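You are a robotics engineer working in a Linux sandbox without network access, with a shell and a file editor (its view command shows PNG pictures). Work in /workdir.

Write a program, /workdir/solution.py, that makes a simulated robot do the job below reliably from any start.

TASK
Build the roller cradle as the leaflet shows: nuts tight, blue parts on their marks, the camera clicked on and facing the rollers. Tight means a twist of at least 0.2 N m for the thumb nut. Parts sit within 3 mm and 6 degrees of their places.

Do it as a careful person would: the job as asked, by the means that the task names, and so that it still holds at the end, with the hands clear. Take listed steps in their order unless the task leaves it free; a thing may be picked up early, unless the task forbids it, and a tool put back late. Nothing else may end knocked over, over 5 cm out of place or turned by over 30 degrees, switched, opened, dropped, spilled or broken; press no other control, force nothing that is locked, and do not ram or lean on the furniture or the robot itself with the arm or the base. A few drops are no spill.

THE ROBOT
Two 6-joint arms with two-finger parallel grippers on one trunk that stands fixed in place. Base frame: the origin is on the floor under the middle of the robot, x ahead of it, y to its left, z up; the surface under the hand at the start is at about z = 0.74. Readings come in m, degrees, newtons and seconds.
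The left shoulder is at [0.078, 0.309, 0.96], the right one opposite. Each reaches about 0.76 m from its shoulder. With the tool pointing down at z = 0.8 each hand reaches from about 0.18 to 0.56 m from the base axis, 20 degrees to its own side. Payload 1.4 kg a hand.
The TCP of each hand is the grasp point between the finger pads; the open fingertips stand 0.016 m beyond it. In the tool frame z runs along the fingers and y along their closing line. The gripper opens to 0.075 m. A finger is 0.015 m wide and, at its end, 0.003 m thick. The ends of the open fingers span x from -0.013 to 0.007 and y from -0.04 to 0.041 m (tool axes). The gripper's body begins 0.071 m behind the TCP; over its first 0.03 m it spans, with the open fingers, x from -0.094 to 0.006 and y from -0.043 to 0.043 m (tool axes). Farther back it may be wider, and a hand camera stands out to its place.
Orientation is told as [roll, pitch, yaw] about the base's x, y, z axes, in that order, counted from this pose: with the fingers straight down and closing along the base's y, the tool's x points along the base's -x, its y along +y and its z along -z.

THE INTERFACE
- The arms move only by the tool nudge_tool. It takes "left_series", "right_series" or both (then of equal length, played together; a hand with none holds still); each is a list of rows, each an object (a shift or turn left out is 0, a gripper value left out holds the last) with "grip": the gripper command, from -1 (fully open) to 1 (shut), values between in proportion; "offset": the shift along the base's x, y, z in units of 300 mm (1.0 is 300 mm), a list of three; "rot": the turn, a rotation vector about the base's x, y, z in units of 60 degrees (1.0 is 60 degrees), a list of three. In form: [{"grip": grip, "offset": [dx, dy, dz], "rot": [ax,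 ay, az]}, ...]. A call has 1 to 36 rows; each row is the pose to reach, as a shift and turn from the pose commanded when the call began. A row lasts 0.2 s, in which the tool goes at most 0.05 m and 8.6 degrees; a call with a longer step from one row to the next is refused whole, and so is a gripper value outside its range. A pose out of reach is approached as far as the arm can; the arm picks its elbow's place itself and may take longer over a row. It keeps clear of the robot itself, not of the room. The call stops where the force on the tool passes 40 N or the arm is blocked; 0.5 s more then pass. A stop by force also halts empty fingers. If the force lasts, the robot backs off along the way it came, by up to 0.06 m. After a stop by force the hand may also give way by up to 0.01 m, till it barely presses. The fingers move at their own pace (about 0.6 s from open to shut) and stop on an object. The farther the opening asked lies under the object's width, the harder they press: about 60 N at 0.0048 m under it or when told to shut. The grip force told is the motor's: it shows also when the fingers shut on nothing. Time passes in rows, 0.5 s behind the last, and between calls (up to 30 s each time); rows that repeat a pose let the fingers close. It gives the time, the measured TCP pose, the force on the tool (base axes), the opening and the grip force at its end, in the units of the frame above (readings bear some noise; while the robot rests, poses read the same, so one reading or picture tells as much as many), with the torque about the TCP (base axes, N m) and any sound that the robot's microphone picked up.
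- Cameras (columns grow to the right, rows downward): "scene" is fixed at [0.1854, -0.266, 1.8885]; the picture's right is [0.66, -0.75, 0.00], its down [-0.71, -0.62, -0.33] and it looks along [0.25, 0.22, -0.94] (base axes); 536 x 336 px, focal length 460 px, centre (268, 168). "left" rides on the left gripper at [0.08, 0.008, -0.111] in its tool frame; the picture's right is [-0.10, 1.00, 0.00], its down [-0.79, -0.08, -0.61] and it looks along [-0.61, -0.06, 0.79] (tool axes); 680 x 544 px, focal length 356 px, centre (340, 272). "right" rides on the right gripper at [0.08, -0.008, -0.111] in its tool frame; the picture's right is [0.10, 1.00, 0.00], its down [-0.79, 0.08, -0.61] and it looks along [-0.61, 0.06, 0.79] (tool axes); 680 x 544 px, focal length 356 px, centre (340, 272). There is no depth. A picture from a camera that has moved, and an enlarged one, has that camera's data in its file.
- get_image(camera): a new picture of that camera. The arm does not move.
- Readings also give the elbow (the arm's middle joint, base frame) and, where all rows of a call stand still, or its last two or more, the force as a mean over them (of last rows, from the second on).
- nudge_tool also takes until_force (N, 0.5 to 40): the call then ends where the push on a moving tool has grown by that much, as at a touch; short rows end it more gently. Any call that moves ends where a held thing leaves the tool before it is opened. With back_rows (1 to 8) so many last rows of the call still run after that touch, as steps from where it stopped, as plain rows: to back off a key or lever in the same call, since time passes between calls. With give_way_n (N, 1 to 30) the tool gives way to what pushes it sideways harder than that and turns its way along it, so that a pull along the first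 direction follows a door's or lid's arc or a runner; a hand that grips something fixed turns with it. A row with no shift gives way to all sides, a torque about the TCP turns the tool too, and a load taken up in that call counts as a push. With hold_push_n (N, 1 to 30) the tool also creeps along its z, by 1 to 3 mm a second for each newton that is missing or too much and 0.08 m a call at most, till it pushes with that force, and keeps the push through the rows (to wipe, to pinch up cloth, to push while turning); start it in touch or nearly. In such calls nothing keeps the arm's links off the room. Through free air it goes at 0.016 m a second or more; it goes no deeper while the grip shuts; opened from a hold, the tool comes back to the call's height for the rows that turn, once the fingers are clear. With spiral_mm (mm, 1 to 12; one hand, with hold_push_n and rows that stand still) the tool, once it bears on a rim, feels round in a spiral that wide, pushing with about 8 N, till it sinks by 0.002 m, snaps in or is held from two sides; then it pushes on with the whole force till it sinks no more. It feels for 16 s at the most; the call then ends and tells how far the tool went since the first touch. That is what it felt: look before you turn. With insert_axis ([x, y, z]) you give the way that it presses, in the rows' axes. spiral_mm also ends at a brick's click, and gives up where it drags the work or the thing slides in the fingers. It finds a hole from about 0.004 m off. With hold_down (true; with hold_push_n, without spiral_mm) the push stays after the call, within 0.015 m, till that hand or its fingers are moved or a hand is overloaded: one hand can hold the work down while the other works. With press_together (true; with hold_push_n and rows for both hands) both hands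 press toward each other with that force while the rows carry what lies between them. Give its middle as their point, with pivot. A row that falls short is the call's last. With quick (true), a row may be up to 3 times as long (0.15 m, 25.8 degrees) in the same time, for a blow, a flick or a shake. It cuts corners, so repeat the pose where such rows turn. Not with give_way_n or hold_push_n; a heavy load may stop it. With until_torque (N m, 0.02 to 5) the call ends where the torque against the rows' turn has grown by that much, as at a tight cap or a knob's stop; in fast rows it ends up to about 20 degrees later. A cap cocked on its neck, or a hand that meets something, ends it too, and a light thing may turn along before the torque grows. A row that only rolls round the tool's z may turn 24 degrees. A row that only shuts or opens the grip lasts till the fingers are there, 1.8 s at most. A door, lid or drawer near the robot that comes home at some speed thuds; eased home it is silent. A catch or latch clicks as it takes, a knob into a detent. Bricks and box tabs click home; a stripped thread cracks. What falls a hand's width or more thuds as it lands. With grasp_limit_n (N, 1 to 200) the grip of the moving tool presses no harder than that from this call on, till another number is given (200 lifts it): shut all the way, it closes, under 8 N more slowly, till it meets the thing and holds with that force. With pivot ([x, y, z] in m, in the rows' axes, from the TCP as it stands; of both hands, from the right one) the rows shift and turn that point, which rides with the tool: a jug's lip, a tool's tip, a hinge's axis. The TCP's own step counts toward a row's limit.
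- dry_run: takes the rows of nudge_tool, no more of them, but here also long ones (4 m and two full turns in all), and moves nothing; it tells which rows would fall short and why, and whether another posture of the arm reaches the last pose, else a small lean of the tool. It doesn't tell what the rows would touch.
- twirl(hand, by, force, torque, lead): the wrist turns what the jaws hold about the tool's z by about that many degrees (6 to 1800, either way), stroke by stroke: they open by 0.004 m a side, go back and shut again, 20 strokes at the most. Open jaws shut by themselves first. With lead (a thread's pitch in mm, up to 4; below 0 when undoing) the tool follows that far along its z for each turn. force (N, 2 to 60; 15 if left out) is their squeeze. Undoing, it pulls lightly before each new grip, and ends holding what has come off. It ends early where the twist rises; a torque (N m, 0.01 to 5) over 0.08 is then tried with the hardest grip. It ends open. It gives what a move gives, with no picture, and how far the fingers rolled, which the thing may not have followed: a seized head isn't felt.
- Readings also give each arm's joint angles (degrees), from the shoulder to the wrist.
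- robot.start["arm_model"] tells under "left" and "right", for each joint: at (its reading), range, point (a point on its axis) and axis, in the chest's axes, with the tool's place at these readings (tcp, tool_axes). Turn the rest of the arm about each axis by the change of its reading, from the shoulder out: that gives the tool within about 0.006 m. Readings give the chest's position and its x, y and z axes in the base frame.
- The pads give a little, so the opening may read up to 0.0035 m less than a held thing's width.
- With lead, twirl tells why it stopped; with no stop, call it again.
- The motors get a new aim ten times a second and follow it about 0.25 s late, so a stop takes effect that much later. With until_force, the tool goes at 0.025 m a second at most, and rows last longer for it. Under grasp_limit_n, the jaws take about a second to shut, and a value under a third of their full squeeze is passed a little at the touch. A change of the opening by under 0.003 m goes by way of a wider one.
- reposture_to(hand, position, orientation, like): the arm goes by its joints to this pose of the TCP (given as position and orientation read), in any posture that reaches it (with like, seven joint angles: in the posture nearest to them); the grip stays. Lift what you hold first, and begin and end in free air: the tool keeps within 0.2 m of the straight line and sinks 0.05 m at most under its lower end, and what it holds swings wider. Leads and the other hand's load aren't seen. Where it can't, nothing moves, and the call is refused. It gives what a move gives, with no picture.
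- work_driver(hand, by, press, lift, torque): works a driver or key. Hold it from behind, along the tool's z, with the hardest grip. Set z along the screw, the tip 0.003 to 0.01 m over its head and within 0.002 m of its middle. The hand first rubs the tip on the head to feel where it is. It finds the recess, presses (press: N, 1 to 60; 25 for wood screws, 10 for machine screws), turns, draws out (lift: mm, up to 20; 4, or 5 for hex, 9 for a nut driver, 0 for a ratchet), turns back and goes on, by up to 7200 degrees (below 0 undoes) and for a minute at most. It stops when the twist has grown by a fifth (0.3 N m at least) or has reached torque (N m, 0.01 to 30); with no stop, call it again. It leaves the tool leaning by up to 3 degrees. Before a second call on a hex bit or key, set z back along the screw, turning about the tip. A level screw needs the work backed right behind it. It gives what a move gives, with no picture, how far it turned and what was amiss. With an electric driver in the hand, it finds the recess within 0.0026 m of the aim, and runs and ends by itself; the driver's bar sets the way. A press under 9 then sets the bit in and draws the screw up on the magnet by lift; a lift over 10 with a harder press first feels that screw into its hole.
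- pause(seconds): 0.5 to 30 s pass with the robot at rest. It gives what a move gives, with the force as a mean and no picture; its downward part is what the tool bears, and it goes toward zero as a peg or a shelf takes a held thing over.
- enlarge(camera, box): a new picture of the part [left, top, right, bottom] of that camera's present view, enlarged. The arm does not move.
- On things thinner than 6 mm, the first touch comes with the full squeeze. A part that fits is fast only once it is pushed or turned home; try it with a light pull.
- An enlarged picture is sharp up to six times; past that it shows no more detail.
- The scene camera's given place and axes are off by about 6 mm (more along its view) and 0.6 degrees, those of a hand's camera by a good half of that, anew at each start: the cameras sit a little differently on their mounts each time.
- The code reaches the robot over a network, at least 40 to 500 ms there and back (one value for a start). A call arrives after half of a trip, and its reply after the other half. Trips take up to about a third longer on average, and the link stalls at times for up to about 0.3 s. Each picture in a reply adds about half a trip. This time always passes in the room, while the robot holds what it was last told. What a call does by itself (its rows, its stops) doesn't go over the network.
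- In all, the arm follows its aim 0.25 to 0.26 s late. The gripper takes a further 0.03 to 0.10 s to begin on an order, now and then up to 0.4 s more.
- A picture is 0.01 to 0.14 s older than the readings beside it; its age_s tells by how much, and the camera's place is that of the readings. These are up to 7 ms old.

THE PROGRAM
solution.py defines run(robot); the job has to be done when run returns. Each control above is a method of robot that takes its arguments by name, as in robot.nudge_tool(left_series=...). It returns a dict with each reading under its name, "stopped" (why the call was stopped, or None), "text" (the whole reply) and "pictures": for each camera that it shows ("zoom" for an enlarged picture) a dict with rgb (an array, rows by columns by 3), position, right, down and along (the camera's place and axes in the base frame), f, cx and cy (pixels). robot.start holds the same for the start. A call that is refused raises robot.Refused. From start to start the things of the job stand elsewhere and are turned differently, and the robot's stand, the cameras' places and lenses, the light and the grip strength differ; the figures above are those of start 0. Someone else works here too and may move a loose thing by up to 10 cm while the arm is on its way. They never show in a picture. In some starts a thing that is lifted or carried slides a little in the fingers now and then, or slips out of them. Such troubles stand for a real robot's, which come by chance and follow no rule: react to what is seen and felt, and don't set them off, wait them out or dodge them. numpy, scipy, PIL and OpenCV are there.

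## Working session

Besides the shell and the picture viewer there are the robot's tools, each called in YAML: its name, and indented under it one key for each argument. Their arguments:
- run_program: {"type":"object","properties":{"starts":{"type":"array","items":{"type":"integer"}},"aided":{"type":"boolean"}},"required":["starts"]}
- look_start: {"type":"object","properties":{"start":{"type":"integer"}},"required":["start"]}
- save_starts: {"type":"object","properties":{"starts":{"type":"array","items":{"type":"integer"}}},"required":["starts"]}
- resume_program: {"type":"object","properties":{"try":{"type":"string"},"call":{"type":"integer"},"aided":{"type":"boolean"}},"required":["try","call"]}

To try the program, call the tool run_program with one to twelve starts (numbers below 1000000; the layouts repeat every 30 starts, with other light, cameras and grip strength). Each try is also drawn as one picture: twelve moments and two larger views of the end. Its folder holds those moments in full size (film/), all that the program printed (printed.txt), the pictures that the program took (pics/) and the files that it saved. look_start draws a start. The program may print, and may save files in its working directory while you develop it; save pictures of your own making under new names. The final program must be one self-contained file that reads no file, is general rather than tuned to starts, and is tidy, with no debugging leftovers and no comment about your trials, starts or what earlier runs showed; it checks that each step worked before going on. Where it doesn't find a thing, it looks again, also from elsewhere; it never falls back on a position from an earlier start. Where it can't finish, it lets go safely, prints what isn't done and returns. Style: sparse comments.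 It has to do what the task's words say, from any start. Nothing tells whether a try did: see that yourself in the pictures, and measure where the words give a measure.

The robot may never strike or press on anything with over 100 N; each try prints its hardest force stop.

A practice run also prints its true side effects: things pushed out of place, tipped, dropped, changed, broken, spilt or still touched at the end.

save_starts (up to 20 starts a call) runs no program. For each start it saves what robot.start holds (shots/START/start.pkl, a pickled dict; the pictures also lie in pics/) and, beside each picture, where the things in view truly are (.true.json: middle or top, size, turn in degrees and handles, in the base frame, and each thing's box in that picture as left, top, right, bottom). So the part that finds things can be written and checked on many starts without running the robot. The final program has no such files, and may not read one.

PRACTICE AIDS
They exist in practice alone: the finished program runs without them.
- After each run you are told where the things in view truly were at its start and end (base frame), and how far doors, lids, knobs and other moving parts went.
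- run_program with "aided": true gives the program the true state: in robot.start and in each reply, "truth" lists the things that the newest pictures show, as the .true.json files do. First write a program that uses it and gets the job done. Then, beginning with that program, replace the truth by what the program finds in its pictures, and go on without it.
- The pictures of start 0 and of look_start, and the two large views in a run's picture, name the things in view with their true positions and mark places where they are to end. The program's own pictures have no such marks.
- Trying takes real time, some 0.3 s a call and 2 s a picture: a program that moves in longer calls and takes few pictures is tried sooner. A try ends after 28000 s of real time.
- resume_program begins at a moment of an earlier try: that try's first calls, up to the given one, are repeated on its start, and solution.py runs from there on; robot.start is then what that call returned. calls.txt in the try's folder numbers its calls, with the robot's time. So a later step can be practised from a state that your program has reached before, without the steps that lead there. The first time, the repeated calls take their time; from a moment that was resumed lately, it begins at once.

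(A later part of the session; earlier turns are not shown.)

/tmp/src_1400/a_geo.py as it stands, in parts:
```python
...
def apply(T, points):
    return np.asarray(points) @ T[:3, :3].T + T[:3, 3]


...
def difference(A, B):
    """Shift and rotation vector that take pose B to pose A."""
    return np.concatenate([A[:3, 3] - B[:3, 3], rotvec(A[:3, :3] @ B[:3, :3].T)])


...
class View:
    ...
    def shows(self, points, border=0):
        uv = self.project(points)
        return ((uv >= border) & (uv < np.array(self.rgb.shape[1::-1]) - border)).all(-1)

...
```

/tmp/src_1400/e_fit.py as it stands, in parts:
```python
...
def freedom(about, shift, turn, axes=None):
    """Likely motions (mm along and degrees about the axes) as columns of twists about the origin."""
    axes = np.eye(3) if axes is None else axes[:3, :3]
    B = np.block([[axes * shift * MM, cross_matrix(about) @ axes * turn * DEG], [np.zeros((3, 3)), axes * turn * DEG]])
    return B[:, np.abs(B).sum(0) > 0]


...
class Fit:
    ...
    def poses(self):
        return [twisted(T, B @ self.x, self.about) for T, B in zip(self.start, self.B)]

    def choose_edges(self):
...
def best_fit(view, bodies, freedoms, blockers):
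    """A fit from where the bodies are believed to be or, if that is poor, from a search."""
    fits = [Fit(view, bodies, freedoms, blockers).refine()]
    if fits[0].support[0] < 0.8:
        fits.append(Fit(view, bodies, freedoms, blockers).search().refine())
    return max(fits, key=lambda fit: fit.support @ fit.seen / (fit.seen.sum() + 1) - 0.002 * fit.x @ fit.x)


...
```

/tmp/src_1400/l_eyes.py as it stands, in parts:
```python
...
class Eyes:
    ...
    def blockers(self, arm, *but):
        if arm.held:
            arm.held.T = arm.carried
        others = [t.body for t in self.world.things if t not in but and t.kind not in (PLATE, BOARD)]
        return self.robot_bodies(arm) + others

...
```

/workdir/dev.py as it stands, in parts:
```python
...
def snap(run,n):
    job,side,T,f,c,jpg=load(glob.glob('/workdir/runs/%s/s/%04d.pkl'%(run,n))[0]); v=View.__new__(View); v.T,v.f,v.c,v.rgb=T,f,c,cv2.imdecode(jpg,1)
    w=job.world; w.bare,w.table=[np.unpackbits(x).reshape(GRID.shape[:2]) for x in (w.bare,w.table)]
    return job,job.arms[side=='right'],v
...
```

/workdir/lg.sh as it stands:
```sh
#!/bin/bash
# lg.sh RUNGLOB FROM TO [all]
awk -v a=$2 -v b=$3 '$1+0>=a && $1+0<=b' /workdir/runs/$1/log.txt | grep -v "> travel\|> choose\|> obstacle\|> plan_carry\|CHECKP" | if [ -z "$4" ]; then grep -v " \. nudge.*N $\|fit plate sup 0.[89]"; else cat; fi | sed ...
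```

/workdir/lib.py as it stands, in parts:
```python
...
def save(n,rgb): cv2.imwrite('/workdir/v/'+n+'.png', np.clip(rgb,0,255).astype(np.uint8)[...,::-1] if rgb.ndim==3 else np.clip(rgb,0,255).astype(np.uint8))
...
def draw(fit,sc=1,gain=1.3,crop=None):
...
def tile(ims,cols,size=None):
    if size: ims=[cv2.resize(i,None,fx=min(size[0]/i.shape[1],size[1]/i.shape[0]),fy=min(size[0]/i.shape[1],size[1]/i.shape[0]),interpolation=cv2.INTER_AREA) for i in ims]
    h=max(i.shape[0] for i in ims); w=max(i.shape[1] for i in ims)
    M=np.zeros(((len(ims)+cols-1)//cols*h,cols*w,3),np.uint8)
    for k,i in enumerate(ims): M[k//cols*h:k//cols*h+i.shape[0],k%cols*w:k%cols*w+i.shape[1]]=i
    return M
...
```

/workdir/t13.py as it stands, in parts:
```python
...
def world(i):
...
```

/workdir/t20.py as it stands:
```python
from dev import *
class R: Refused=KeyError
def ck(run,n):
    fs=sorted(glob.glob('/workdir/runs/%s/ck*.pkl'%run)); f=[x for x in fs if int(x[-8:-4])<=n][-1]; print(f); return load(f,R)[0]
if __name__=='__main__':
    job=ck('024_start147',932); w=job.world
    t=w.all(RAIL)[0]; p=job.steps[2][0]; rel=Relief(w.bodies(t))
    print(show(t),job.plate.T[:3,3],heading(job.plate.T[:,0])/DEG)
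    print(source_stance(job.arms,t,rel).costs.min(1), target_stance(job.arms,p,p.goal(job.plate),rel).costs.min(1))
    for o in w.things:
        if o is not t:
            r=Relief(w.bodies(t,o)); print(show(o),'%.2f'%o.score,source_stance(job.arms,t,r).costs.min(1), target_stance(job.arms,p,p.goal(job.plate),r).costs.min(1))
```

View /workdir/v/a.png

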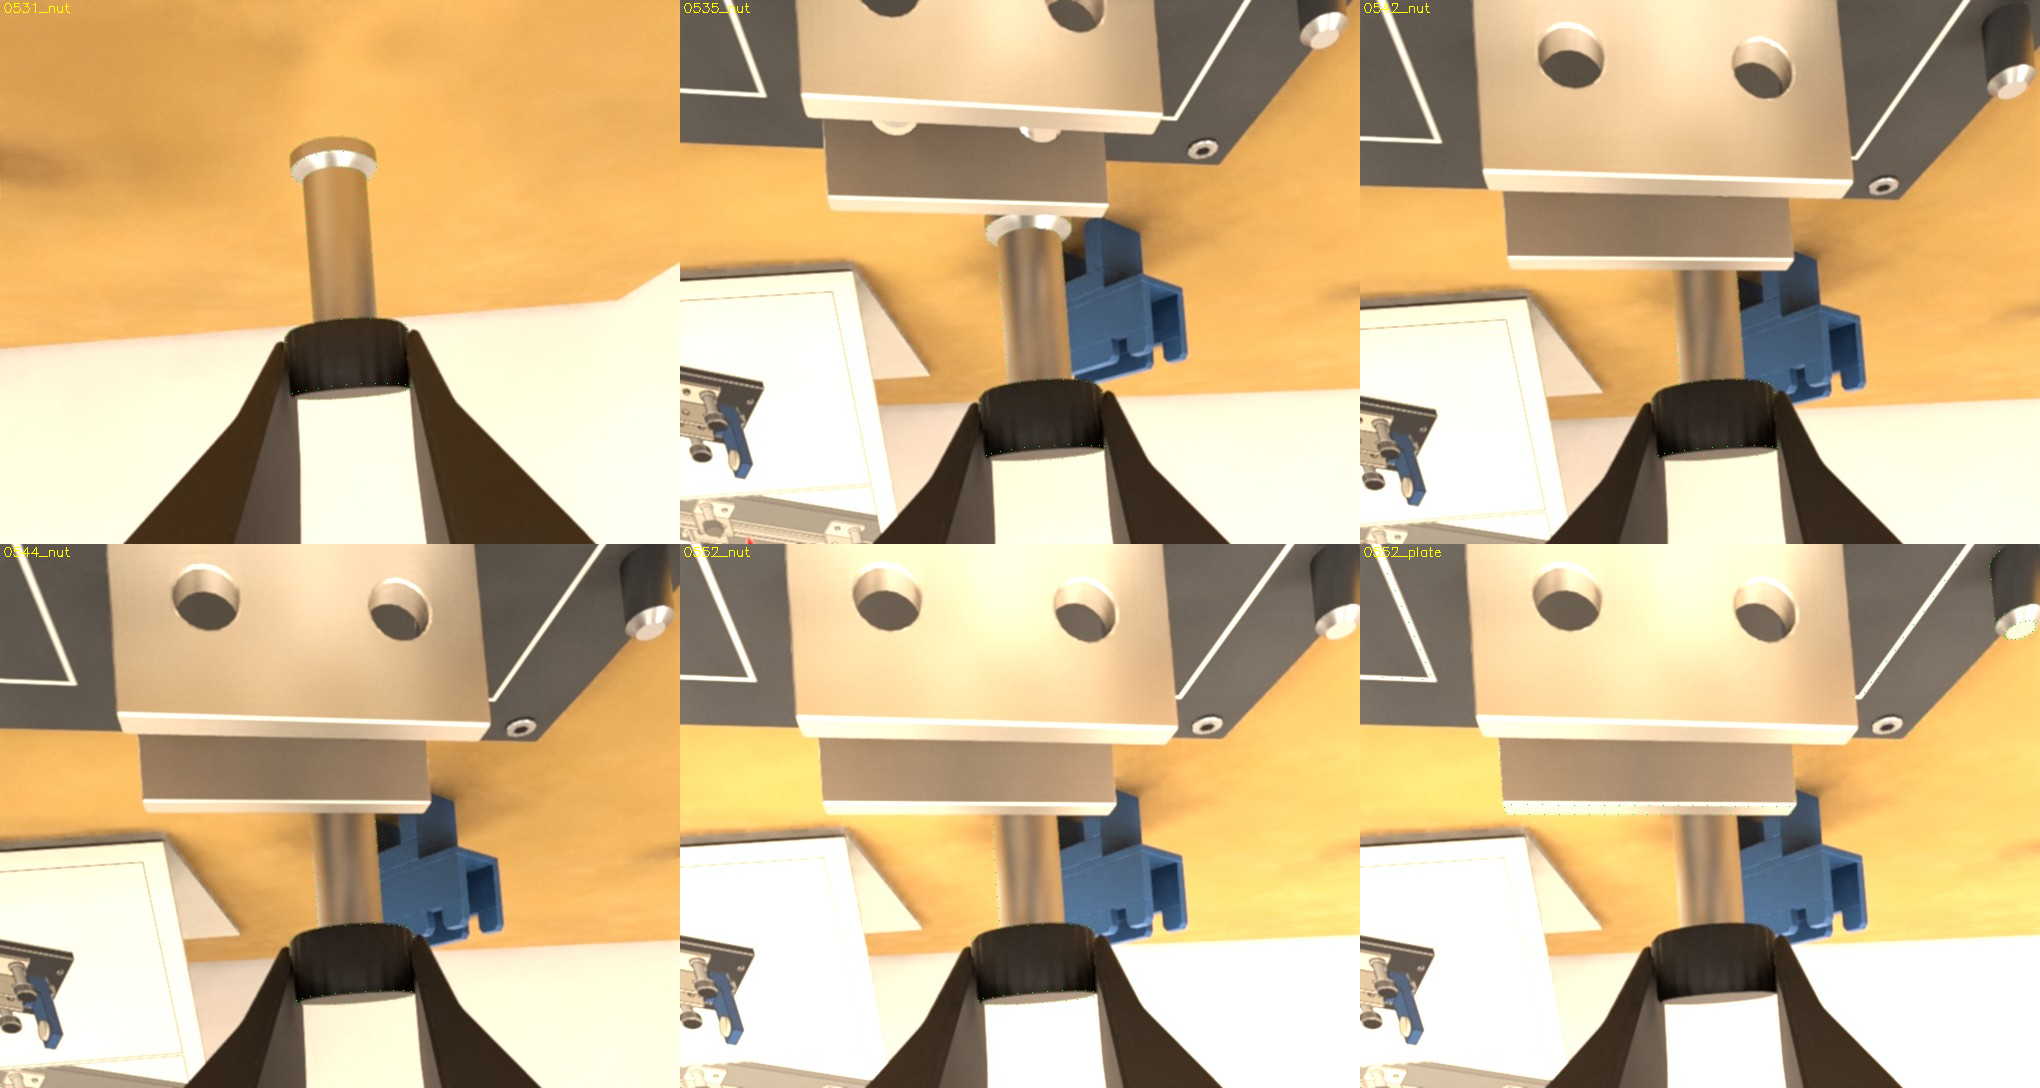

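```bash
cd /workdir; cat src/e_fit.py; cat dev.py | head -120
```

```text
# ---------------------------------------------------------------- fitting shapes to a picture

def cross_matrix(v):
    return np.array([[0, -v[2], v[1]], [v[2], 0, -v[0]], [-v[1], v[0], 0]])


def freedom(about, shift, turn, axes=None):
    """Likely motions (mm along and degrees about the axes) as columns of twists about the origin."""
    axes = np.eye(3) if axes is None else axes[:3, :3]
    B = np.block([[axes * shift * MM, cross_matrix(about) @ axes * turn * DEG], [np.zeros((3, 3)), axes * turn * DEG]])
    return B[:, np.abs(B).sum(0) > 0]


def slide(shift):
    return np.append(shift * MM, np.zeros(3))[:, None]


def twisted(T, twist, about):
    return shifted(turned(T, twist[3:], about), twist[:3] + np.cross(twist[3:], about))


def sample(image, uv):
    flat = uv.reshape(len(uv), -1, 2).astype(np.float32)
    out = cv2.remap(image, flat, None, cv2.INTER_LINEAR, borderMode=cv2.BORDER_REPLICATE)
    return out.reshape(uv.shape[:-1] + image.shape[2:])


class Fit:
    """Moves shapes within their freedoms till their edges lie on those of the picture.

    bodies: (shape, pose); freedoms: (twists, indices of the bodies that they move); blockers only hide.
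    """

    def __init__(self, view, bodies, freedoms, blockers):
        self.view, self.blockers = view, list(blockers)
        self.shapes, self.start = [b[0] for b in bodies], [b[1] for b in bodies]
        ends = np.cumsum([0] + [B.shape[1] for B, _ in freedoms])
        self.B = np.zeros((len(bodies), 6, ends[-1]))
        for (B, members), first, end in zip(freedoms, ends, ends[1:]):
            self.B[list(members), :, first:end] = B
        self.x = np.zeros(ends[-1])
        self.cov = np.eye(ends[-1])
        self.about = self.start[0][:3, 3]
        self.support, self.seen = np.zeros(len(bodies)), np.zeros(len(bodies))

    def poses(self):
        return [twisted(T, B @ self.x, self.about) for T, B in zip(self.start, self.B)]

    def choose_edges(self):
        view, eye = self.view, self.view.T[:3, 3]
        bodies = list(zip(self.shapes, self.poses()))
        size = np.array(view.rgb.shape[1::-1])
        chosen = []
        for k, (shape, T) in enumerate(bodies):
            i, outline = shape.facing(T, eye)
            p = apply(T, shape.points[i])
            uv = view.project(p)
            along = (view.project(p + shape.tangents[i] @ T[:3, :3].T * MM) - uv) * (shape.length[i] / MM)[:, None]
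            weight = np.minimum(np.linalg.norm(along, axis=1) / 5, 1)
            bold = outline | (shape.kind[i] >= Shape.HOLE)
            lifted = p + unit(shape.n1[i] + shape.n2[i]) @ T[:3, :3].T * 0.1 * MM
            ok = ((uv > 3) & (uv < size - 4)).all(1) & ((p - eye) @ view.T[:3, 2] > 0.02)
            chosen.append([c[ok] for c in (np.full(len(i), k), shape.points[i], shape.tangents[i],
                                           shape.kind[i] == Shape.LINE, bold, weight * np.where(bold, 1, 0.3), lifted)])
        *columns, lifted = (np.concatenate(c) for c in zip(*chosen))
        ok = np.ones(len(lifted), bool)
        for shape, T in self.blockers + bodies:
            ok[ok] = ~shape.hides(T, eye, lifted[ok])
        self.body, self.local, self.tangent, self.painted, self.bold, self.weight = (c[ok] for c in columns)
        return ok.sum() >= 8

    def linearise(self):
        """Pixels of the edge points, their normals, and how the pixels move with the unknowns."""
        view = self.view
        T = np.array(self.poses())[self.body]
        p = np.einsum('nij,nj->ni', T[:, :3, :3], self.local) + T[:, :3, 3]
        c = (p - view.T[:3, 3]) @ view.T[:3, :3]
        ray = c[:, :2] / c[:, 2:]
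        G = (view.T[:3, :2].T - ray[:, :, None] * view.T[:3, 2]) * (view.f / c[:, 2])[:, None, None]
        along = unit(np.einsum('nij,njk,nk->ni', G, T[:, :3, :3], self.tangent))
        J = np.concatenate([G, np.cross(p[:, None], G)], axis=2) @ self.B[self.body]
        return ray * view.f + view.c, along[:, ::-1] * (1, -1), J

    def strengths(self, uv, normal, reach):
        """Strength of the picture's edges along each normal."""
        offsets = np.arange(-reach - 3, reach + 4)
        line = uv[:, None] + offsets[:, None] * normal[:, None]
        beside = normal[:, None, ::-1] * (1, -1)
        tone = sum(sample(self.view.tones, line + s * beside) for s in (-1.6, 0, 1.6)) / 3
        change = tone[:, 4:-2] - tone[:, 2:-4]
        grey = change.mean(2)
        strength = np.sqrt(grey ** 2 + 2 * ((change - grey[..., None]) ** 2).sum(2))
        g = tone[self.painted, :, 2]
        strength[self.painted] = (g[:, 3:-3] + (g[:, 2:-4] + g[:, 4:-2]) / 2 - g[:, :-6] - g[:, 6:]
                                  - np.abs(g[:, :-6] - g[:, 6:]) / 2).clip(0)
        return strength

    def search(self, rounds=5, count=500):
        """Coarse alignment by drawing poses from a narrowing spread."""
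        if not self.choose_edges():
            return self
        uv, normal, J = self.linearise()
        rng = np.random.default_rng(0)
        pick = rng.choice(len(uv), min(len(uv), 220), False, self.weight / self.weight.sum())
        uv, J, weight = uv[pick], J[pick], np.sqrt(self.weight[pick])
        reach = np.sqrt((J ** 2).sum(2)).max(1)
        lo = np.maximum((uv - 3 * reach[:, None]).min(0) - 8, 0).astype(int)
        hi = ((uv + 3 * reach[:, None]).max(0) + 8).astype(int)
        maps = edge_maps(self.view.tones[lo[1]:hi[1], lo[0]:hi[0]])
        layer = np.round(np.arctan2(normal[pick, 1], normal[pick, 0]) / math.pi * len(maps)).astype(int) % len(maps)
        flow = J.reshape(-1, len(self.x)).T.astype(np.float32)
        tries = rng.normal(size=(4 * count, len(self.x))) * 1.3 - self.x
        tries[0] = 0
        for k in range(rounds):
            size = 0.5 * 0.55 ** k
            at = (uv - lo + 0.5 + (tries.astype(np.float32) @ flow).reshape(len(tries), -1, 2)).astype(int)
            gap = maps[layer, at[..., 1].clip(0, maps.shape[1] - 1), at[..., 0].clip(0, maps.shape[2] - 1)]
            score = (1 / (1 + (gap / max(1.2, 0.5 * size * np.median(reach))) ** 2)) @ weight / weight.sum()
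            best = tries[np.argsort(0.002 * ((tries + self.x) ** 2).sum(1) - score)[:count // 20]]
            tries = np.vstack([best, np.repeat(best, 20, 0) + rng.normal(size=(count, len(self.x))) * size])
        self.x = self.x + best[0]
        return self

    def refine(self, reaches=(8, 5, 3, 2)):
        for n, reach in enumerate(reaches):
            if n in (0, 2) and not self.choose_edges():
                self.support[:] = 0
                return self
            uv, normal, J = self.linearise()
            J = np.einsum('ni,nij->nj', normal, J)
            s = self.strengths(uv, normal, reach + 1)
            left, mid, right = s[:, :-2], s[:, 1:-1], s[:, 2:]
            peak = (mid > left) & (mid >= right)
            between = 0.5 * (right - left) / np.maximum(2 * mid - left - right, 1e-6)
            place = np.arange(-reach, reach + 1) + between * peak
            merit = peak * np.clip((mid - 0.012) / 0.05, 0, 1) * (mid / (mid.max(1, keepdims=True) + 1e-6))
            step = np.zeros_like(self.x)
            for width in np.array([0.6, 0.4, 0.3]) * reach:
                like = merit * np.exp(-0.5 * ((place - (J @ step)[:, None]) / width) ** 2)
                total = like.sum(1) + 1e-9
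                aim, trust = (like * place).sum(1) / total, total / (total + 0.15)
                w = trust * self.weight / (1.5 * width) ** 2
                self.cov = np.linalg.inv(J.T @ (J * w[:, None]) + np.eye(len(step)))
                step = self.cov @ (J.T @ (w * aim) - self.x)
            self.x = self.x + step
        self.seen = np.bincount(self.body, self.weight * self.bold, len(self.shapes))
        found = np.bincount(self.body, self.weight * self.bold * trust, len(self.shapes))
        self.support = 1.15 * found / (self.seen + 1)
        return self


def best_fit(view, bodies, freedoms, blockers):
    """A fit from where the bodies are believed to be or, if that is poor, from a search."""
    fits = [Fit(view, bodies, freedoms, blockers).refine()]
    if fits[0].support[0] < 0.8:
        fits.append(Fit(view, bodies, freedoms, blockers).search().refine())
    return max(fits, key=lambda fit: fit.support @ fit.seen / (fit.seen.sum() + 1) - 0.002 * fit.x @ fit.x)


def edge_maps(tones):
    """For each of eight directions, the distance to the nearest edge whose normal points about that way."""
    gx, gy = cv2.Sobel(tones, cv2.CV_32F, 1, 0), cv2.Sobel(tones, cv2.CV_32F, 0, 1)
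    xx, yy, xy = (gx * gx).sum(2), (gy * gy).sum(2), (gx * gy).sum(2)
    size, angle = np.sqrt(xx + yy) * 1000, 0.5 * np.arctan2(2 * xy, xx - yy)
    floor = max(3 * float(np.median(size)), 150)
    edge = cv2.Canny((size * np.cos(angle)).astype(np.int16), (size * np.sin(angle)).astype(np.int16),
                     floor, 1.8 * floor, L2gradient=True) > 0
    turn = angle[edge] / math.pi * 8
    maps = []
    for k in range(8):
        blank = np.ones(edge.shape, np.uint8)
        blank[edge] = np.abs((turn - k + 4) % 8 - 4) > 1.1
        maps.append(np.minimum(cv2.distanceTransform(blank, cv2.DIST_L2, 3), 1000))
    return np.array(maps)
# dev harness: logging, overlays, checkpoints
import sys, os, io, time, pickle, traceback, functools, resource
os.environ['OPENBLAS_NUM_THREADS']='1'
import lib
from lib import *
cv2.setNumThreads(1)
S=type('S',(),{})(); S.n=0; S.t=0; S.pic=0; S.depth=0; S.job=None; S.f=None; S.truth=None; S.ck=0
def log(*a):
    if S.f is None: S.f=open('log.txt','a',buffering=1)
    print('%4d %6.1f %s'%(S.n,S.t,' '*S.depth)+' '.join(str(x) for x in a),file=S.f)
def f1(v,n=1): return '['+' '.join('%.*f'%(n,x) for x in np.ravel(v))+']'
class Rob:
    def __init__(s,r): s.r=r; s.start=r.start; s.Refused=r.Refused
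    def __getattr__(s,name):
        f=getattr(s.r,name)
        def g(**k):
            S.n+=1
            try: r=f(**k)
            except s.Refused as e: log('REFUSED',name,e); raise
            S.t=r.get('t',S.t) or S.t; S.last=r
            if r.get('truth'): S.truth=r['truth']
            if name in('get_image','enlarge'): S.pic+=1
            else:
                h=k.get('hand') or ('left' if 'left_series' in k else 'right')
                x=[l for l in r['text'].replace('\n','. ').split('. ') if any(w in l.lower() for w in('sound','heard','click','thud','crack','reach'))]
                log('.',name[:5],h[0],len(k.get(h+'_series',())),f1(np.array(r[h+'_position'])*1e3),'F',f1(r[h+'_force'],0),'Tz %.2f'%r[h+'_ft_torque'][2],'gap %.1f %.0fN'%(r[h+'_finger_gap']*1e3,r[h+'_gripper_force']),'STOP '+r['stopped'] if r['stopped'] else '',*x)
            return r
        return g
def show(x):
    if isinstance(x,Thing): return '<%s %s>'%(x.kind.name,f1(x.centre*1e3,0))
    if isinstance(x,Place): return '<at %s %s>'%(x.kind.name,f1(x.local[:2,3]*1e3,0))
    if isinstance(x,Arm): return x.side
    if isinstance(x,Carry): return '<carry %s %.1f w%.0f o%.0f lean %.0f to %s>'%(x.arm.side,x.cost,x.width*1e3,x.opening*1e3,lean_of(x.start@x.grasp)/DEG,f1(x.end[:3,3]*1e3,0))
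    if isinstance(x,(float,np.floating)): return '%.4g'%x
    if isinstance(x,(bool,np.bool_,int,str)): return str(x)
    if isinstance(x,(tuple,list)) and x and isinstance(x[0],(Thing,Carry,Place)): return show(x[0])
    return ''
def trace(o,*names):
    for n in names:
        if not hasattr(o,n): continue
        def mk(f,n):
            def g(*a,**k):
                log('>',n,*[s for s in map(show,a) if s]); S.depth+=1; c=time.process_time()
                try: r=f(*a,**k)
                except Trouble as e:
                    if not hasattr(e,'told'): e.told=1; log('TROUBLE',e); S.troubles+=['%d %s'%(S.n,str(e)[:40])]*(str(e)!='injected')
                    if len(S.troubles)>S.limit: raise Enough()
                    raise
                finally: S.depth-=1
                c=time.process_time()-c
                if show(r) or c>3: log('<',n,show(r),'cpu %.0f'%c if c>3 else '')
                return r
            return g
        setattr(o,n,mk(getattr(o,n),n))
KINDS=PARTS+[PLATE,LEAFLET,BOARD,RACK,FULL_RACK]
def nm(s): return next((k.name.split()[-1] for k in KINDS if k.shape is s),'?')
_bf=lib.best_fit
def bf(view,bodies,freedoms,blockers,*a,**k):
    fit=_bf(view,bodies,freedoms,blockers,*a,**k); n=nm(bodies[0][0])
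    os.makedirs('o',exist_ok=True); cv2.imwrite('o/%04d_%s.jpg'%(S.n,n),draw(fit)[...,::-1],[cv2.IMWRITE_JPEG_QUALITY,90])
    c=pose(bodies[0][0].centre) if n!='plate' else inv(bodies[0][1])@view.T@pose(EZ*.15)
    log('fit',n,'sup %.2f seen %d'%(fit.support[0],fit.seen[0]),'d',f1(difference(fit.poses()[0]@c,bodies[0][1]@c)/UNITS),'x2 %.0f'%(fit.x@fit.x))
    return fit
lib.best_fit=bf
_st=Arm.settle
def st(self,T,allowed=(0.8,0.8,1,1,1,1),point=PAD,*a,**k):
    n=S.n; m0=self.miss(T,point,np.ones(6))[0]; r=_st(self,T,allowed,point,*a,**k); log('settle',S.n-n,f1(m0),'->',f1(self.miss(T,point,np.ones(6))[0]),'' if r else 'FAIL'); return r
Arm.settle=st
_sd=Arm.send
def sd(self,aims,opening=None,**o):
    q0,a0,t0=self.q,self.aim,S.t; r=_sd(self,aims,opening,**o)
    with open('sends.pkl','ab') as f: pickle.dump((S.n,self.side,t0,S.t,q0,a0,np.array(aims),self.q,self.held and self.held.kind.name,self.resting(self.q)-self.q,r,[x.name for x in traceback.extract_stack()[-9:-1]]),f)
    return r
S.drops=0; S.late=1; S.p={}; S.rng=np.random.default_rng()
def inject(self,aims,opening=None,**o):
    names=[x.name for x in traceback.extract_stack()[-14:-1]]
    if S.drops and self.held and self.holding and ('travel' in names or 'pick' in names or 'bring' in names) and len(aims)>3 and 'recover' not in names and S.rng.random()<S.p.get(self.held.kind.name,S.p.get('*',0))*(S.late if 'bring' in names and 'travel' not in names and 'seat' in names else 1):
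        S.drops-=1; k=int(S.rng.integers(2,len(aims))); name=self.held.kind.name
        r=sd(self,aims[:k],opening,**o)
        if r: return r
        log('INJECT',name,f1(self.carried[:3,3]*1e3,0)); S.troubles.append('%d DROP %s'%(S.n,name))
        sd(self,[self.aim],self.gap+0.012); sd(self,[self.aim],0); self.anchor()
        return 'injected'
    return sd(self,aims,opening,**o)
Arm.send=inject
_pic=Arm.picture
def pic(self,*a,**k):
    v=_pic(self,*a,**k); os.makedirs('s',exist_ok=True)
    with open('s/%04d.pkl'%S.n,'wb') as f:
        w=S.job.world; b,t=w.bare,w.table; w.bare,w.table=np.packbits(b),np.packbits(t)
        Pk(f).dump((S.job,self.side,v.T,v.f,v.c,cv2.imencode('.jpg',v.rgb,[cv2.IMWRITE_JPEG_QUALITY,97,cv2.IMWRITE_JPEG_SAMPLING_FACTOR,0x111111])[1])); w.bare,w.table=b,t
    return v
Arm.picture=pic
class Pk(pickle.Pickler):
    def persistent_id(s,o):
        if isinstance(o,Rob): return 'r'
        if o is getattr(S.job,'recent',0): return 'e'
        if isinstance(o,Kind): return 'k%d'%KINDS.index(o)
        if isinstance(o,Shape): return 's%d'%[k.shape for k in KINDS].index(o)
def load(path,robot=None):
    class U(pickle.Unpickler):
        def persistent_load(s,p): return [] if p=='e' else robot if p=='r' else KINDS[int(p[1:])] if p[0]=='k' else KINDS[int(p[1:])].shape
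    return U(open(path,'rb')).load()
def snap(run,n):
    job,side,T,f,c,jpg=load(glob.glob('/workdir/runs/%s/s/%04d.pkl'%(run,n))[0]); v=View.__new__(View); v.T,v.f,v.c,v.rgb=T,f,c,cv2.imdecode(jpg,1)
    w=job.world; w.bare,w.table=[np.unpackbits(x).reshape(GRID.shape[:2]) for x in (w.bare,w.table)]
    return job,job.arms[side=='right'],v
def checkpoint(extra=None):
    with open('ck%04d.pkl'%S.n,'wb') as f: Pk(f).dump((S.job,extra))
    log('CHECKPOINT',S.n)
trace(Job,'survey','calibrate','choose','pick','bring','align','press','let_go','seat','build','travel','set_down','recover','screw','stroke','tighten','search','inspect','click','clear','fetch','insert','insert_rail','overview','scan_at','obstacle','true_up','advance','accept','withdraw','slide_to','hunt','lay_rail')
trace(Arm,'twist')
trace(lib,'plan_carry')
class Enough(BaseException): pass
S.limit=6; S.troubles=[]
_nm=Job.next_move
def nmv(job):
    if not any(p.tried for p in job.places): log('world',*['%s%.0f/%.0f'%(show(t),t.score*100,t.doubt) for t in job.world.things],'lack',[k.name for k in job.world.lacking(KINDS[:-1])])
    checkpoint()
    if sum(bool(p.thing) for p in job.places)>=S.upto: raise Enough()
```

```bash
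cd /workdir; cat src/j_arm.py; grep -n "NUT" src/d_parts.py src/g_things.py src/k_plan.py | head -30
```

```text
# ---------------------------------------------------------------- moving a soft arm

STIFFNESS = np.array([80, 80, 80, 10, 10, 10])
FRICTION = np.array([0.2, 0.65, 0.6, 0.33, 0.4, 0.45]) * DEG
PACE = np.array([2.5, 3, 5, 5.5, 5.5, 22]) * DEG
LOOKOUT = np.array([35, -15, 95, 80, 0, 0]) * DEG
JOINT_SETS = np.array(list(itertools.product((0, 1), repeat=6))[1:])


class Trouble(Exception):
    """A step did not go as planned."""


def orientation_of(T):
    R = T[:3, :3] @ DOWN
    return [math.degrees(a) for a in (math.atan2(R[2, 1], R[2, 2]), -math.asin(R[2, 0]), math.atan2(R[1, 0], R[0, 0]))]


def row_length(A, B):
    return (np.linalg.norm(difference(A, B).reshape(2, 3), axis=1) / (0.047, 8.1 * DEG)).max()


class Arm:
    def __init__(self, robot, side):
        self.robot, self.side, self.sign = robot, side, 1 if side == 'left' else -1
        self.home = np.array([75 * self.sign, -8, 100, 80, 0, 30 * self.sign]) * DEG
        self.q = self.read(robot.start)
        self.aim, self.play_side, self.opening = self.q, np.zeros(6), OPEN
        self.first_view = View(robot.start['pictures'][side])
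        self.cal = Calibration(side, inv(forward(side, self.q)[0]) @ self.first_view.T)
        self.kicks = np.array([FRICTION, FRICTION]) * 1.1
        self.held, self.hold, self.width, self.clicked = None, None, 0, False
        self.anchor()

    def read(self, reply):
        """Takes in the readings and gives the joint angles that agree best with them."""
        side, s = self.side, self.sign
        self.gap, self.torque = reply[side + '_finger_gap'], reply[side + '_ft_torque']
        a, (roll, pitch, yaw) = reply[side + '_joint angles'], np.array(reply[side + '_orientation']) * DEG
        q = np.array([-s * a[0], a[1], a[3], a[4], s * (a[5] - 90), -s * a[6]]) * DEG
        T = pose(reply[side + '_position'], rot(EZ * yaw) @ rot(EY * pitch) @ rot(EX * roll) @ DOWN)
        J = jacobian(side, q) / UNITS[:, None]
        error = difference(T, forward(side, q)[0]) / UNITS
        return q + np.linalg.solve(J.T @ J + np.eye(6) * 2 / DEG ** 2, J.T @ error)

    def note(self, reply):
        q = self.read(reply)
        self.play_side = np.clip(self.play_side + (q - self.q) / (0.2 * DEG), -1, 1)
        self.cal.forget(1 - 0.97 * math.exp(-norm(q - self.q) / (40 * DEG)))
        self.q, self.clicked = q, self.clicked or 'snap' in reply['text'] or 'click' in reply['text']

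    def anchor(self):
        """Makes the commanded pose the present one, so that it is known again."""
        T = forward(self.side, self.q)[0]
        self.aim = self.q
        try:
            self.note(self.robot.reposture_to(hand=self.side, position=T[:3, 3].tolist(),
                                              orientation=orientation_of(T)))
        except self.robot.Refused:
            pass

    @property
    def state(self):
        return self.q, self.play_side, self.aim - self.q

    @property
    def tool(self):
        return self.cal.tool(*self.state)

    @property
    def parked(self):
        return np.abs(self.q - self.home).max() < 3 * DEG

    @property
    def carried(self):
        return self.tool @ self.hold

    @property
    def holding(self):
        return self.gap > max(self.width - 6 * MM, 2 * MM)

    @property
    def grasps(self):
        return inv(self.hold)[None], np.array([self.width]), np.zeros(1)

    def bodies(self):
        return arm_bodies(self.side, self.q + self.cal.x[Calibration.ZERO], self.gap)

    def send(self, aims, opening=None, **options):
        """Commands the joint angles row by row; gives the reason if the robot stopped short."""
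        self.opening = self.opening if opening is None else float(np.clip(opening, 0, OPEN))
        path, todo = [(self.aim, forward(self.side, self.aim)[0])], [np.clip(q, *LIMITS.T) for q in aims][::-1]
        while todo:
            T = forward(self.side, todo[-1])[0]
            excess = row_length(T, path[-1][1]) / (3 if options.get('quick') else 1)
            if excess > 1:
                todo.append(path[-1][0] + (todo[-1] - path[-1][0]) / math.ceil(excess * 1.05))
            else:
                path.append((todo.pop(), T))
        for k in range(1, len(path), 36):
            steps = [difference(T, path[k - 1][1]) for _, T in path[k:k + 36]]
            rows = [{'offset': (d[:3] / 0.3).tolist(), 'rot': (d[3:] / (60 * DEG)).tolist(),
                     'grip': 1 - 2 * self.opening / OPEN} for d in steps]
            reply = self.robot.nudge_tool(**{self.side + '_series': rows}, **options)
            self.note(reply)
            self.aim = path[k + len(rows) - 1][0]
            stopped = reply['stopped'] or 'out of reach' * ('out of reach' in reply['text'])
            if stopped:
                self.anchor()
                return stopped

    def move(self, aims, opening=None):
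        stopped = self.send(aims, opening)
        if stopped:
            raise Trouble(stopped)

    def grip(self, opening):
        self.send([self.aim], opening)

    def pushing(self, q, force, point=PAD):
        """The aim at which the arm, standing at q, presses with this force through a point of the tool's frame."""
        J = lever(forward(self.side, q)[0][:3, :3] @ point) @ jacobian(self.side, q)
        return q + force @ J[:3] / STIFFNESS

    def twist(self, point):
        """The motors' clockwise torque about an upright axis through the point; joints with friction count less."""
        J = lever(point - self.tool[:3, 3]) @ jacobian(self.side, self.q)
        A = np.vstack([J.T / (STIFFNESS * FRICTION)[:, None], np.eye(6)[3:5] / 0.15])
        return -np.linalg.lstsq(A, np.append((self.aim - self.q) / FRICTION, (0, 0)), rcond=None)[0][5]

    def resting(self, q):
        return self.pushing(q, EZ * self.held.kind.weight, apply(self.hold, self.held.shape.centre)) if self.held else q

    def led(self, path):
        """Aims that lead the joints along the path against their friction."""
        steps = np.diff([self.q] + list(path), axis=0)
        return [self.resting(q) + FRICTION * np.clip(d * len(path) / (0.4 * DEG), -1, 1) for q, d in zip(path, steps)]

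    def eased(self, a, b):
        """Rows from one set of joint angles to another that begin and end slowly."""
        poses = [forward(self.side, q)[0] for q in np.linspace(a, b, 7)]
        rows = np.arange(int(6.3 * max(row_length(*pair) for pair in zip(poses, poses[1:]))) + 3) + 0.5
        speeds = np.minimum(np.minimum(rows, rows[::-1]), 2)
        return a + np.outer(np.cumsum(speeds) / speeds.sum(), b - a)

    def glide(self, path, opening=None):
        aims = self.led(path)
        self.move(aims + [aims[-1], self.resting(path[-1])], opening)

    def joints(self, T):
        if self.cal.room(T)[1] < 0:
            raise Trouble('a place is out of reach')
        return self.cal.joints(T)

    def line(self, T, step):
        start = self.tool
        way = difference(T, start)
        n = int(np.abs(way / UNITS * (1, 1, 1, 2, 2, 2)).max() / step) + 1
        return [self.joints(moved(start, way * (k + 1) / n)) for k in range(n)]

    def above(self, T, height):
        """Joint angles with the tool that far over T; the shoulder lifts it where a straight lift is out of reach."""
        straight = next((h for h in np.linspace(height, 0, 9) if self.cal.room(shifted(T, EZ * h))[0][2] > 28 * DEG
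                         and self.cal.room(shifted(T, EZ * h))[1] > 2 * DEG), 0)
        q = self.cal.joints(shifted(T, EZ * straight))
        q[1] -= (height - straight) / norm((T[:3, 3] - ARM_BASE[self.side])[:2])
        return q

    def rise(self, height, step=12):
        T, n = self.tool, int(height / (step * MM)) + 1
        self.glide([self.above(T, height * (k + 1) / n) for k in range(n)])

    def miss(self, T, point, allowed):
        """The error at a point of the tool's frame and how the joints change it, in units of what is allowed."""
        tool = self.tool
        scale = lever(tool[:3, :3] @ point) / (np.array(allowed) * UNITS)[:, None]
        return scale @ difference(T, tool), scale @ jacobian(self.side, self.q)

    def settle(self, T, allowed=(0.8, 0.8, 1, 1, 1, 1), point=PAD, tries=8):
        """Taps single joints over their friction till the tool is within so many mm and degrees of T."""
        for k in range(tries):
            miss, J = self.miss(T, point, allowed)
            if np.abs(miss).max() < 1 + 0.1 * k:
                return True
            if k == 4 and np.abs(miss).max() > 2.5:
                self.anchor()
            Js = J * JOINT_SETS[:, None]
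            normal = Js.transpose(0, 2, 1) @ Js + np.eye(6) / (3 * DEG) ** 2
            steps = np.linalg.solve(normal, (miss @ Js)[..., None])[..., 0]
            step = steps[np.argmin(((steps @ J.T - miss) ** 2).sum(1) + ((Js * 0.025 * DEG) ** 2).sum((1, 2)))]
            if np.abs(step).max() > 0.9 * DEG:
                self.glide([self.q + step])
                continue
            before, which = self.q, ((step > 0).astype(int), range(6))
            rest = self.resting(before + step)
            self.move([rest + np.sign(step) * self.kicks[which] + 0.5 * step, rest])
            self.kicks[which] += 0.7 * np.clip(np.sign(step) * (before + step - self.q), -0.15 * DEG, 0.2 * DEG)
            self.kicks = np.clip(self.kicks, 0.4 * FRICTION, 2.2 * FRICTION)
        return np.abs(self.miss(T, point, allowed)[0]).max() < 2

    def picture(self, point=None, zoom=1):
        if zoom > 1:
            view = copy.copy(self.first_view)
            view.T = self.tool @ self.cal.mount
            size = np.array(view.rgb.shape[1::-1])
            corner = np.clip(view.project(point) - size / zoom / 2, 0, size - size / zoom).astype(int)
            box = corner.tolist() + (corner + size / zoom).astype(int).tolist()
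            view = View(self.robot.enlarge(camera=self.side, box=box)['pictures']['zoom'])
        else:
            view = View(self.robot.get_image(camera=self.side)['pictures'][self.side])
        view.T = self.tool @ self.cal.mount
        return view
src/g_things.py:128:NUT = Kind('thumb nut', nut_shape(), 4, 24, pinches=[((0, 0, 46), EY, 26.2, 0), ((0, 0, 24), EY, 13.9, 2)])
src/g_things.py:142:PARTS = [RAIL, SADDLE, STOP, POST, ROLLER, CAMERA, NUT, BRACKET]
src/g_things.py:182:        weights = self.kind.colour != BLUE, 1, 0.25 if self.kind is NUT else 1
src/g_things.py:195:            [Place(NUT, a * 108, b * 36.4, 4.1, 0, [13]) for a, b in corners],
src/k_plan.py:129:    sweep = 5 if place.kind is NUT else 0
src/k_plan.py:131:    stance.costs *= 3 if place.kind is NUT else 1.5
```

```bash
cd /workdir; sed -n 1,30p t40.py; cat t53.py | head -30; grep -n "def nut_shape" -A14 src/d_parts.py; grep -n "def draw" -A25 lib.py
```

```text
from t20 import *
import lib,re,dev
S.f=open('/dev/null','w'); lib.best_fit=dev._bf
SWAP=pose(np.array([0,-20,20])*MM,[[-1,0,0],[0,0,1],[0,1,0]])
def picks(run):
    L=open('/workdir/runs/%s/log.txt'%run).read().split('\n')
    for i,l in enumerate(L):
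        m=re.search(r'> pick <bracket \[(.*?)\]',l)
        if not m: continue
        p=np.array(m[1].split(),float)*MM; ns=[]
        for k in L[i+1:i+80]:
            if '> pick' in k: break
            if 'fit bracket' in k and int(k[:4]) not in ns: ns.append(int(k[:4]))
        yield p,ns[:2]
def case(run,p,n):
    job,arm,v=snap(run,n)
    job.see(arm,v,[job.plate])
    t=min(job.world.all(BRACKET),key=lambda t:norm(t.centre-p))
    s=job.see(arm,v,[t]); return job,arm,v,t,s
if __name__=='__main__':
    ims=[]
    for a in sys.argv[1:]:
        run,n=a.split(':')
        p,ns=next(x for x in picks(run) if x[1] and x[1][0]==int(n))
        job,arm,v,t,s=case(run,p,ns[-1]); bl=job.blockers(arm,t)
        for T in (t.T,t.T@SWAP):
            ims.append(draw(Fit(v,[(t.shape,T)],[(loose_freedom(t.shape,T,1.5,False),[0])],bl).refine((3,2,2,1)),2,1.2,0))
    save('a',tile(ims,4,(380,330)))
from t40 import *
def crop(v,things,p,r=.06):
    c=v.cut(np.array(p),r,380); return overlay(c,things,1)
if __name__=='__main__':
    ims=[]
    for run,ns,ckn,p in (('036_start222',(698,700,704,709),700,(.428,.105,.762)),('036_start225',(398,400,402,405),400,(.526,-.15,.787))):
        w=ck(run,ckn).world
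        for t in w.all(NUT): print(show(t),t.level,t.built,f1(t.T[2,:3],2),'%.2f'%t.score,t.doubt)
        for n in ns:
            job,arm,v=snap(run,n); job.see(arm,v,[job.plate]); ims.append(crop(v,w.all(NUT),p))
    save('a',tile(ims,4,(380,380)))
24:def nut_shape():
25-    return Shape([lathe((0, 0, 0), 2, [(39.0, 13.1), (52, 13.1)], BLACK, 28),
26-                  lathe((0, 0, 0), 2, [(5.4, 6.95), (39.0, 6.95)], METAL),
27-                  lathe((0, 0, 0), 2, [(0, 9.4), (3.25, 9.4), (5.4, 6.95)], METAL)], [(circle((0, 0, 0), 2, 3.7), -EZ)])
28-
29-
30-def rail_shape():
31-    solids = [box((-155, 155), (a * 3.1, a * 10), (10 + b * 3.1, 10 + b * 10), METAL) for a, b in SIGNS]
32-    return Shape(solids + [box((-155, 155), (-5, 5), (5, 15), METAL, False)], step=4)
33-
34-
35-def foot(half, top):
36-    leg = np.array([(18, 0), (11.7, 0), (10.45, 1.3), (10.45, 19.5), (18, 19.5)])
37-    legs = [prism((-half, half), leg * (s, 1), BLUE) for s in (-1, 1)]
38-    return legs + [box((-half, half), (-18, 18), (19.5, top), BLUE)]
22:def draw(fit,sc=1,gain=1.3,crop=None):
23-    im=cv2.resize((fit.view.rgb*float(gain)).clip(0,255).astype(np.uint8),None,fx=sc,fy=sc,interpolation=cv2.INTER_CUBIC)
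24-    if not hasattr(fit,'body'): fit.choose_edges()
25-    if len(fit.body):
26-        uv,_,_=fit.linearise(); tr=fit.last[3] if hasattr(fit,'last') and len(fit.last[3])==len(uv) else np.ones(len(uv))
27-        for p,t in zip(uv,tr):
28-            x,y=((p+.5)*sc).astype(int)
29-            if 0<=y<im.shape[0] and 0<=x<im.shape[1]: im[y:y+1+(sc>1.5),x:x+1+(sc>1.5)]=(0,255,0) if t>.5 else (255,0,255)
30-        if crop is not None and (fit.body==crop).any():
31-            u=uv[fit.body==crop]*sc; a=np.maximum(u.min(0)-25,0).astype(int); b=(u.max(0)+25).astype(int); im=im[a[1]:b[1],a[0]:b[0]]
32-    return im
33-def tile(ims,cols,size=None):
34-    if size: ims=[cv2.resize(i,None,fx=min(size[0]/i.shape[1],size[1]/i.shape[0]),fy=min(size[0]/i.shape[1],size[1]/i.shape[0]),interpolation=cv2.INTER_AREA) for i in ims]
35-    h=max(i.shape[0] for i in ims); w=max(i.shape[1] for i in ims)
36-    M=np.zeros(((len(ims)+cols-1)//cols*h,cols*w,3),np.uint8)
37-    for k,i in enumerate(ims): M[k//cols*h:k//cols*h+i.shape[0],k%cols*w:k%cols*w+i.shape[1]]=i
38-    return M
39-def mosaic(i):
40-    v=View.__new__(View); v.__dict__=pickle.load(open(glob.glob(f'/workdir/runs/*_start{i}/mosaic.pkl')[0],'rb')); return v
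41-def overlay(v,things,sc=1,text=True):
42-    im=cv2.resize(v.rgb,None,fx=sc,fy=sc,interpolation=cv2.INTER_AREA).copy()
43-    for t in things:
44-        i,_=t.shape.facing(t.T,v.T[:3,3]); p=apply(t.T,t.shape.points[i]+unit(t.shape.n1[i]+t.shape.n2[i])*1e-4); p=p[~t.shape.hides(t.T,v.T[:3,3],p)&v.shows(p,2)]
45-        u=((v.project(p)+.5)*sc).astype(int); im[u[:,1],u[:,0]]=(0,255,0)
46-        if text and len(u): cv2.putText(im,'%s %.2f'%(t.kind.name[:9],t.score),tuple(u.max(0).tolist()),0,.4,(0,255,255))
47-    return im
```

```bash
cd /workdir; cat > t60.py <<'E'
from t40 import *
run='041_start241'; ims=[]
h0=None
for n in (531,533,535,542,544,546,552):
    job,arm,v=snap(run,n)
    built = [t for t in job.world.things if t.built and t is not arm.held and v.shows(t.centre)]
    t0=arm.tool
    job.see(arm,v,[job.plate]+built)
    tool,thing,bl=arm.tool,arm.held,job.blockers(arm,arm.held)
    B = freedom(apply(tool, PAD), np.array([1.5, 0.6, 1.5]), np.array([1.2, 3.5, 1.2]), tool)
    f0=Fit(v,[(thing.shape,arm.carried)],[(B,[0])],bl); f0.choose_edges()
    f=best_fit(v,[(thing.shape,arm.carried)],[(B,[0])],bl)
    h=inv(tool)@f.poses()[0]
    print(n,'tool moved',f1(difference(tool,t0)/UNITS),'hold',f1(arm.hold[:3,3]*1e3),f1(arm.hold[:3,2],3),'->',f1(h[:3,3]*1e3),f1(h[:3,2],3),'sd',f1(np.sqrt(np.diag(f.cov)),2),'cam',f1((inv(tool)@v.T)[:3,3]*1e3), f1((inv(tool)@v.T)[:3,2],4))
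    if n in (535,542,544): ims+= [draw(f0,3,1.0,0),draw(f,3,1.0,0)]
save('a',tile(ims,6,(330,700)))
E
mkdir -p /tmp/w; cd /tmp/w; python3 /workdir/t60.py; cd /workdir; ./lg.sh 041_start241 530 553 all | grep -v '\. nudge' | cut -c1-150
```

```text
531 tool moved [0.0 0.0 0.0 0.0 0.0 0.0] hold [36.9 0.0 41.4] [-0.766 0.000 -0.643] -> [36.6 -0.4 41.9] [-0.758 0.004 -0.652] sd [0.08 0.15 0.15 0.72 0.06 0.61] cam [75.1 9.3 -106.1] [-0.6096 -0.0611 0.7904]
533 tool moved [-0.4 -1.0 -0.8 -0.0 0.0 -0.1] hold [36.6 -0.4 41.9] [-0.758 0.003 -0.652] -> [37.0 -0.2 41.4] [-0.765 -0.002 -0.644] sd [0.14 0.26 0.27 0.76 0.11 0.65] cam [75.2 9.3 -106.2] [-0.6096 -0.0608 0.7903]
535 tool moved [-0.3 0.1 0.1 0.0 0.0 -0.0] hold [37.0 -0.2 41.4] [-0.765 -0.002 -0.644] -> [37.0 -0.3 41.4] [-0.759 0.002 -0.652] sd [0.09 0.15 0.17 0.73 0.06 0.63] cam [75.2 9.3 -106.2] [-0.6097 -0.0608 0.7903]
542 tool moved [0.5 0.2 -0.0 -0.1 -0.1 0.0] hold [37.0 -0.3 41.4] [-0.759 0.002 -0.651] -> [37.7 -0.1 40.3] [-0.764 -0.001 -0.645] sd [0.22 0.19 0.36 0.75 0.10 0.65] cam [75.1 9.3 -106.2] [-0.6096 -0.0609 0.7903]
544 tool moved [-0.2 0.4 0.0 0.0 0.0 -0.0] hold [37.7 -0.1 40.3] [-0.764 -0.001 -0.645] -> [38.7 -0.0 38.8] [-0.771 -0.001 -0.637] sd [0.22 0.19 0.35 0.75 0.09 0.65] cam [75.1 9.3 -106.2] [-0.6097 -0.0609 0.7903]
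546 tool moved [-0.5 0.1 -0.6 0.0 0.1 -0.0] hold [38.7 -0.0 38.8] [-0.771 -0.001 -0.637] -> [38.8 -0.0 38.6] [-0.771 -0.001 -0.637] sd [0.22 0.20 0.35 0.76 0.09 0.65] cam [75.2 9.3 -106.2] [-0.6097 -0.0608 0.7903]
552 tool moved [0.4 -0.2 1.0 -0.0 -0.0 0.0] hold [38.7 0.0 38.8] [-0.770 -0.002 -0.638] -> [38.9 -0.0 38.5] [-0.771 -0.001 -0.636] sd [0.21 0.20 0.34 0.75 0.09 0.64] cam [75.1 9.3 -106.2] [-0.6097 -0.0609 0.7903]
 531 1026.1 fit nut sup 0.94 seen 66 d [0.2 -0.3 -0.1 -0.2 -0.7 -0.4] x2 0
 531 1026.1 > seat left <at thumb nut [-108 36]>
 531 1026.1 > bring left 0.025
 533 1032.1 fit plate sup 0.97 seen 41 d [0.4 1.1 0.8 0.0 -0.0 0.1] x2 5
 533 1032.1 fit nut sup 0.88 seen 62 d [-0.4 -0.1 0.1 0.2 0.7 0.3] x2 0
 534 1034.6 > insert left <at thumb nut [-108 36]> 0.0072
 534 1034.6 > align left 0.016
 535 1034.6 fit plate sup 0.90 seen 62 d [0.3 -0.1 -0.1 -0.0 -0.0 0.0] x2 2
 535 1034.6 fit nut sup 0.84 seen 57 d [-0.3 -0.0 0.0 -0.1 -0.6 0.9] x2 1
 540 1041.3 . repos l 0 [585.4 13.7 815.4] F [-1 1 0] Tz 0.00 gap 25.5 52N 
 541 1042.6 settle 6 [1.8 -0.8 -10.8 0.1 0.4 0.0] -> [0.4 -0.2 0.4 -0.3 0.2 -0.1] 
 542 1042.6 fit plate sup 0.86 seen 73 d [-0.6 -0.2 0.0 0.1 0.0 -0.0] x2 3
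 542 1042.6 fit nut sup 0.84 seen 44 d [-1.1 -0.2 0.1 0.1 0.5 0.5] x2 1
 543 1044.3 settle 1 [1.1 -0.1 0.3 -0.3 -0.3 -0.1] -> [0.3 -0.1 0.3 -0.3 -0.1 -0.1] 
 544 1044.3 fit plate sup 0.87 seen 70 d [0.1 -0.4 -0.0 -0.0 -0.0 0.0] x2 6
 544 1044.3 fit nut sup 0.83 seen 44 d [-1.4 -0.3 0.2 -0.2 0.5 0.3] x2 1
 545 1046.0 settle 1 [2.1 -0.1 0.1 -0.2 -0.6 -0.1] -> [0.5 -0.4 1.0 -0.3 -0.3 -0.0] 
 546 1046.0 fit plate sup 0.88 seen 67 d [0.5 -0.1 0.6 -0.0 -0.1 0.0] x2 18
 546 1046.0 fit nut sup 0.84 seen 43 d [-0.0 0.0 0.0 0.1 -0.0 0.2] x2 0
 551 1052.5 settle 5 [1.1 -0.5 1.6 -0.4 -0.3 -0.0] -> [0.6 -0.5 1.8 -0.2 0.1 -0.1] 
 552 1052.5 fit plate sup 0.93 seen 59 d [-0.4 0.3 -1.0 0.0 0.0 0.0] x2 9
 552 1052.5 fit nut sup 0.84 seen 43 d [-0.4 -0.1 0.1 -0.0 0.1 0.1] x2 0
```

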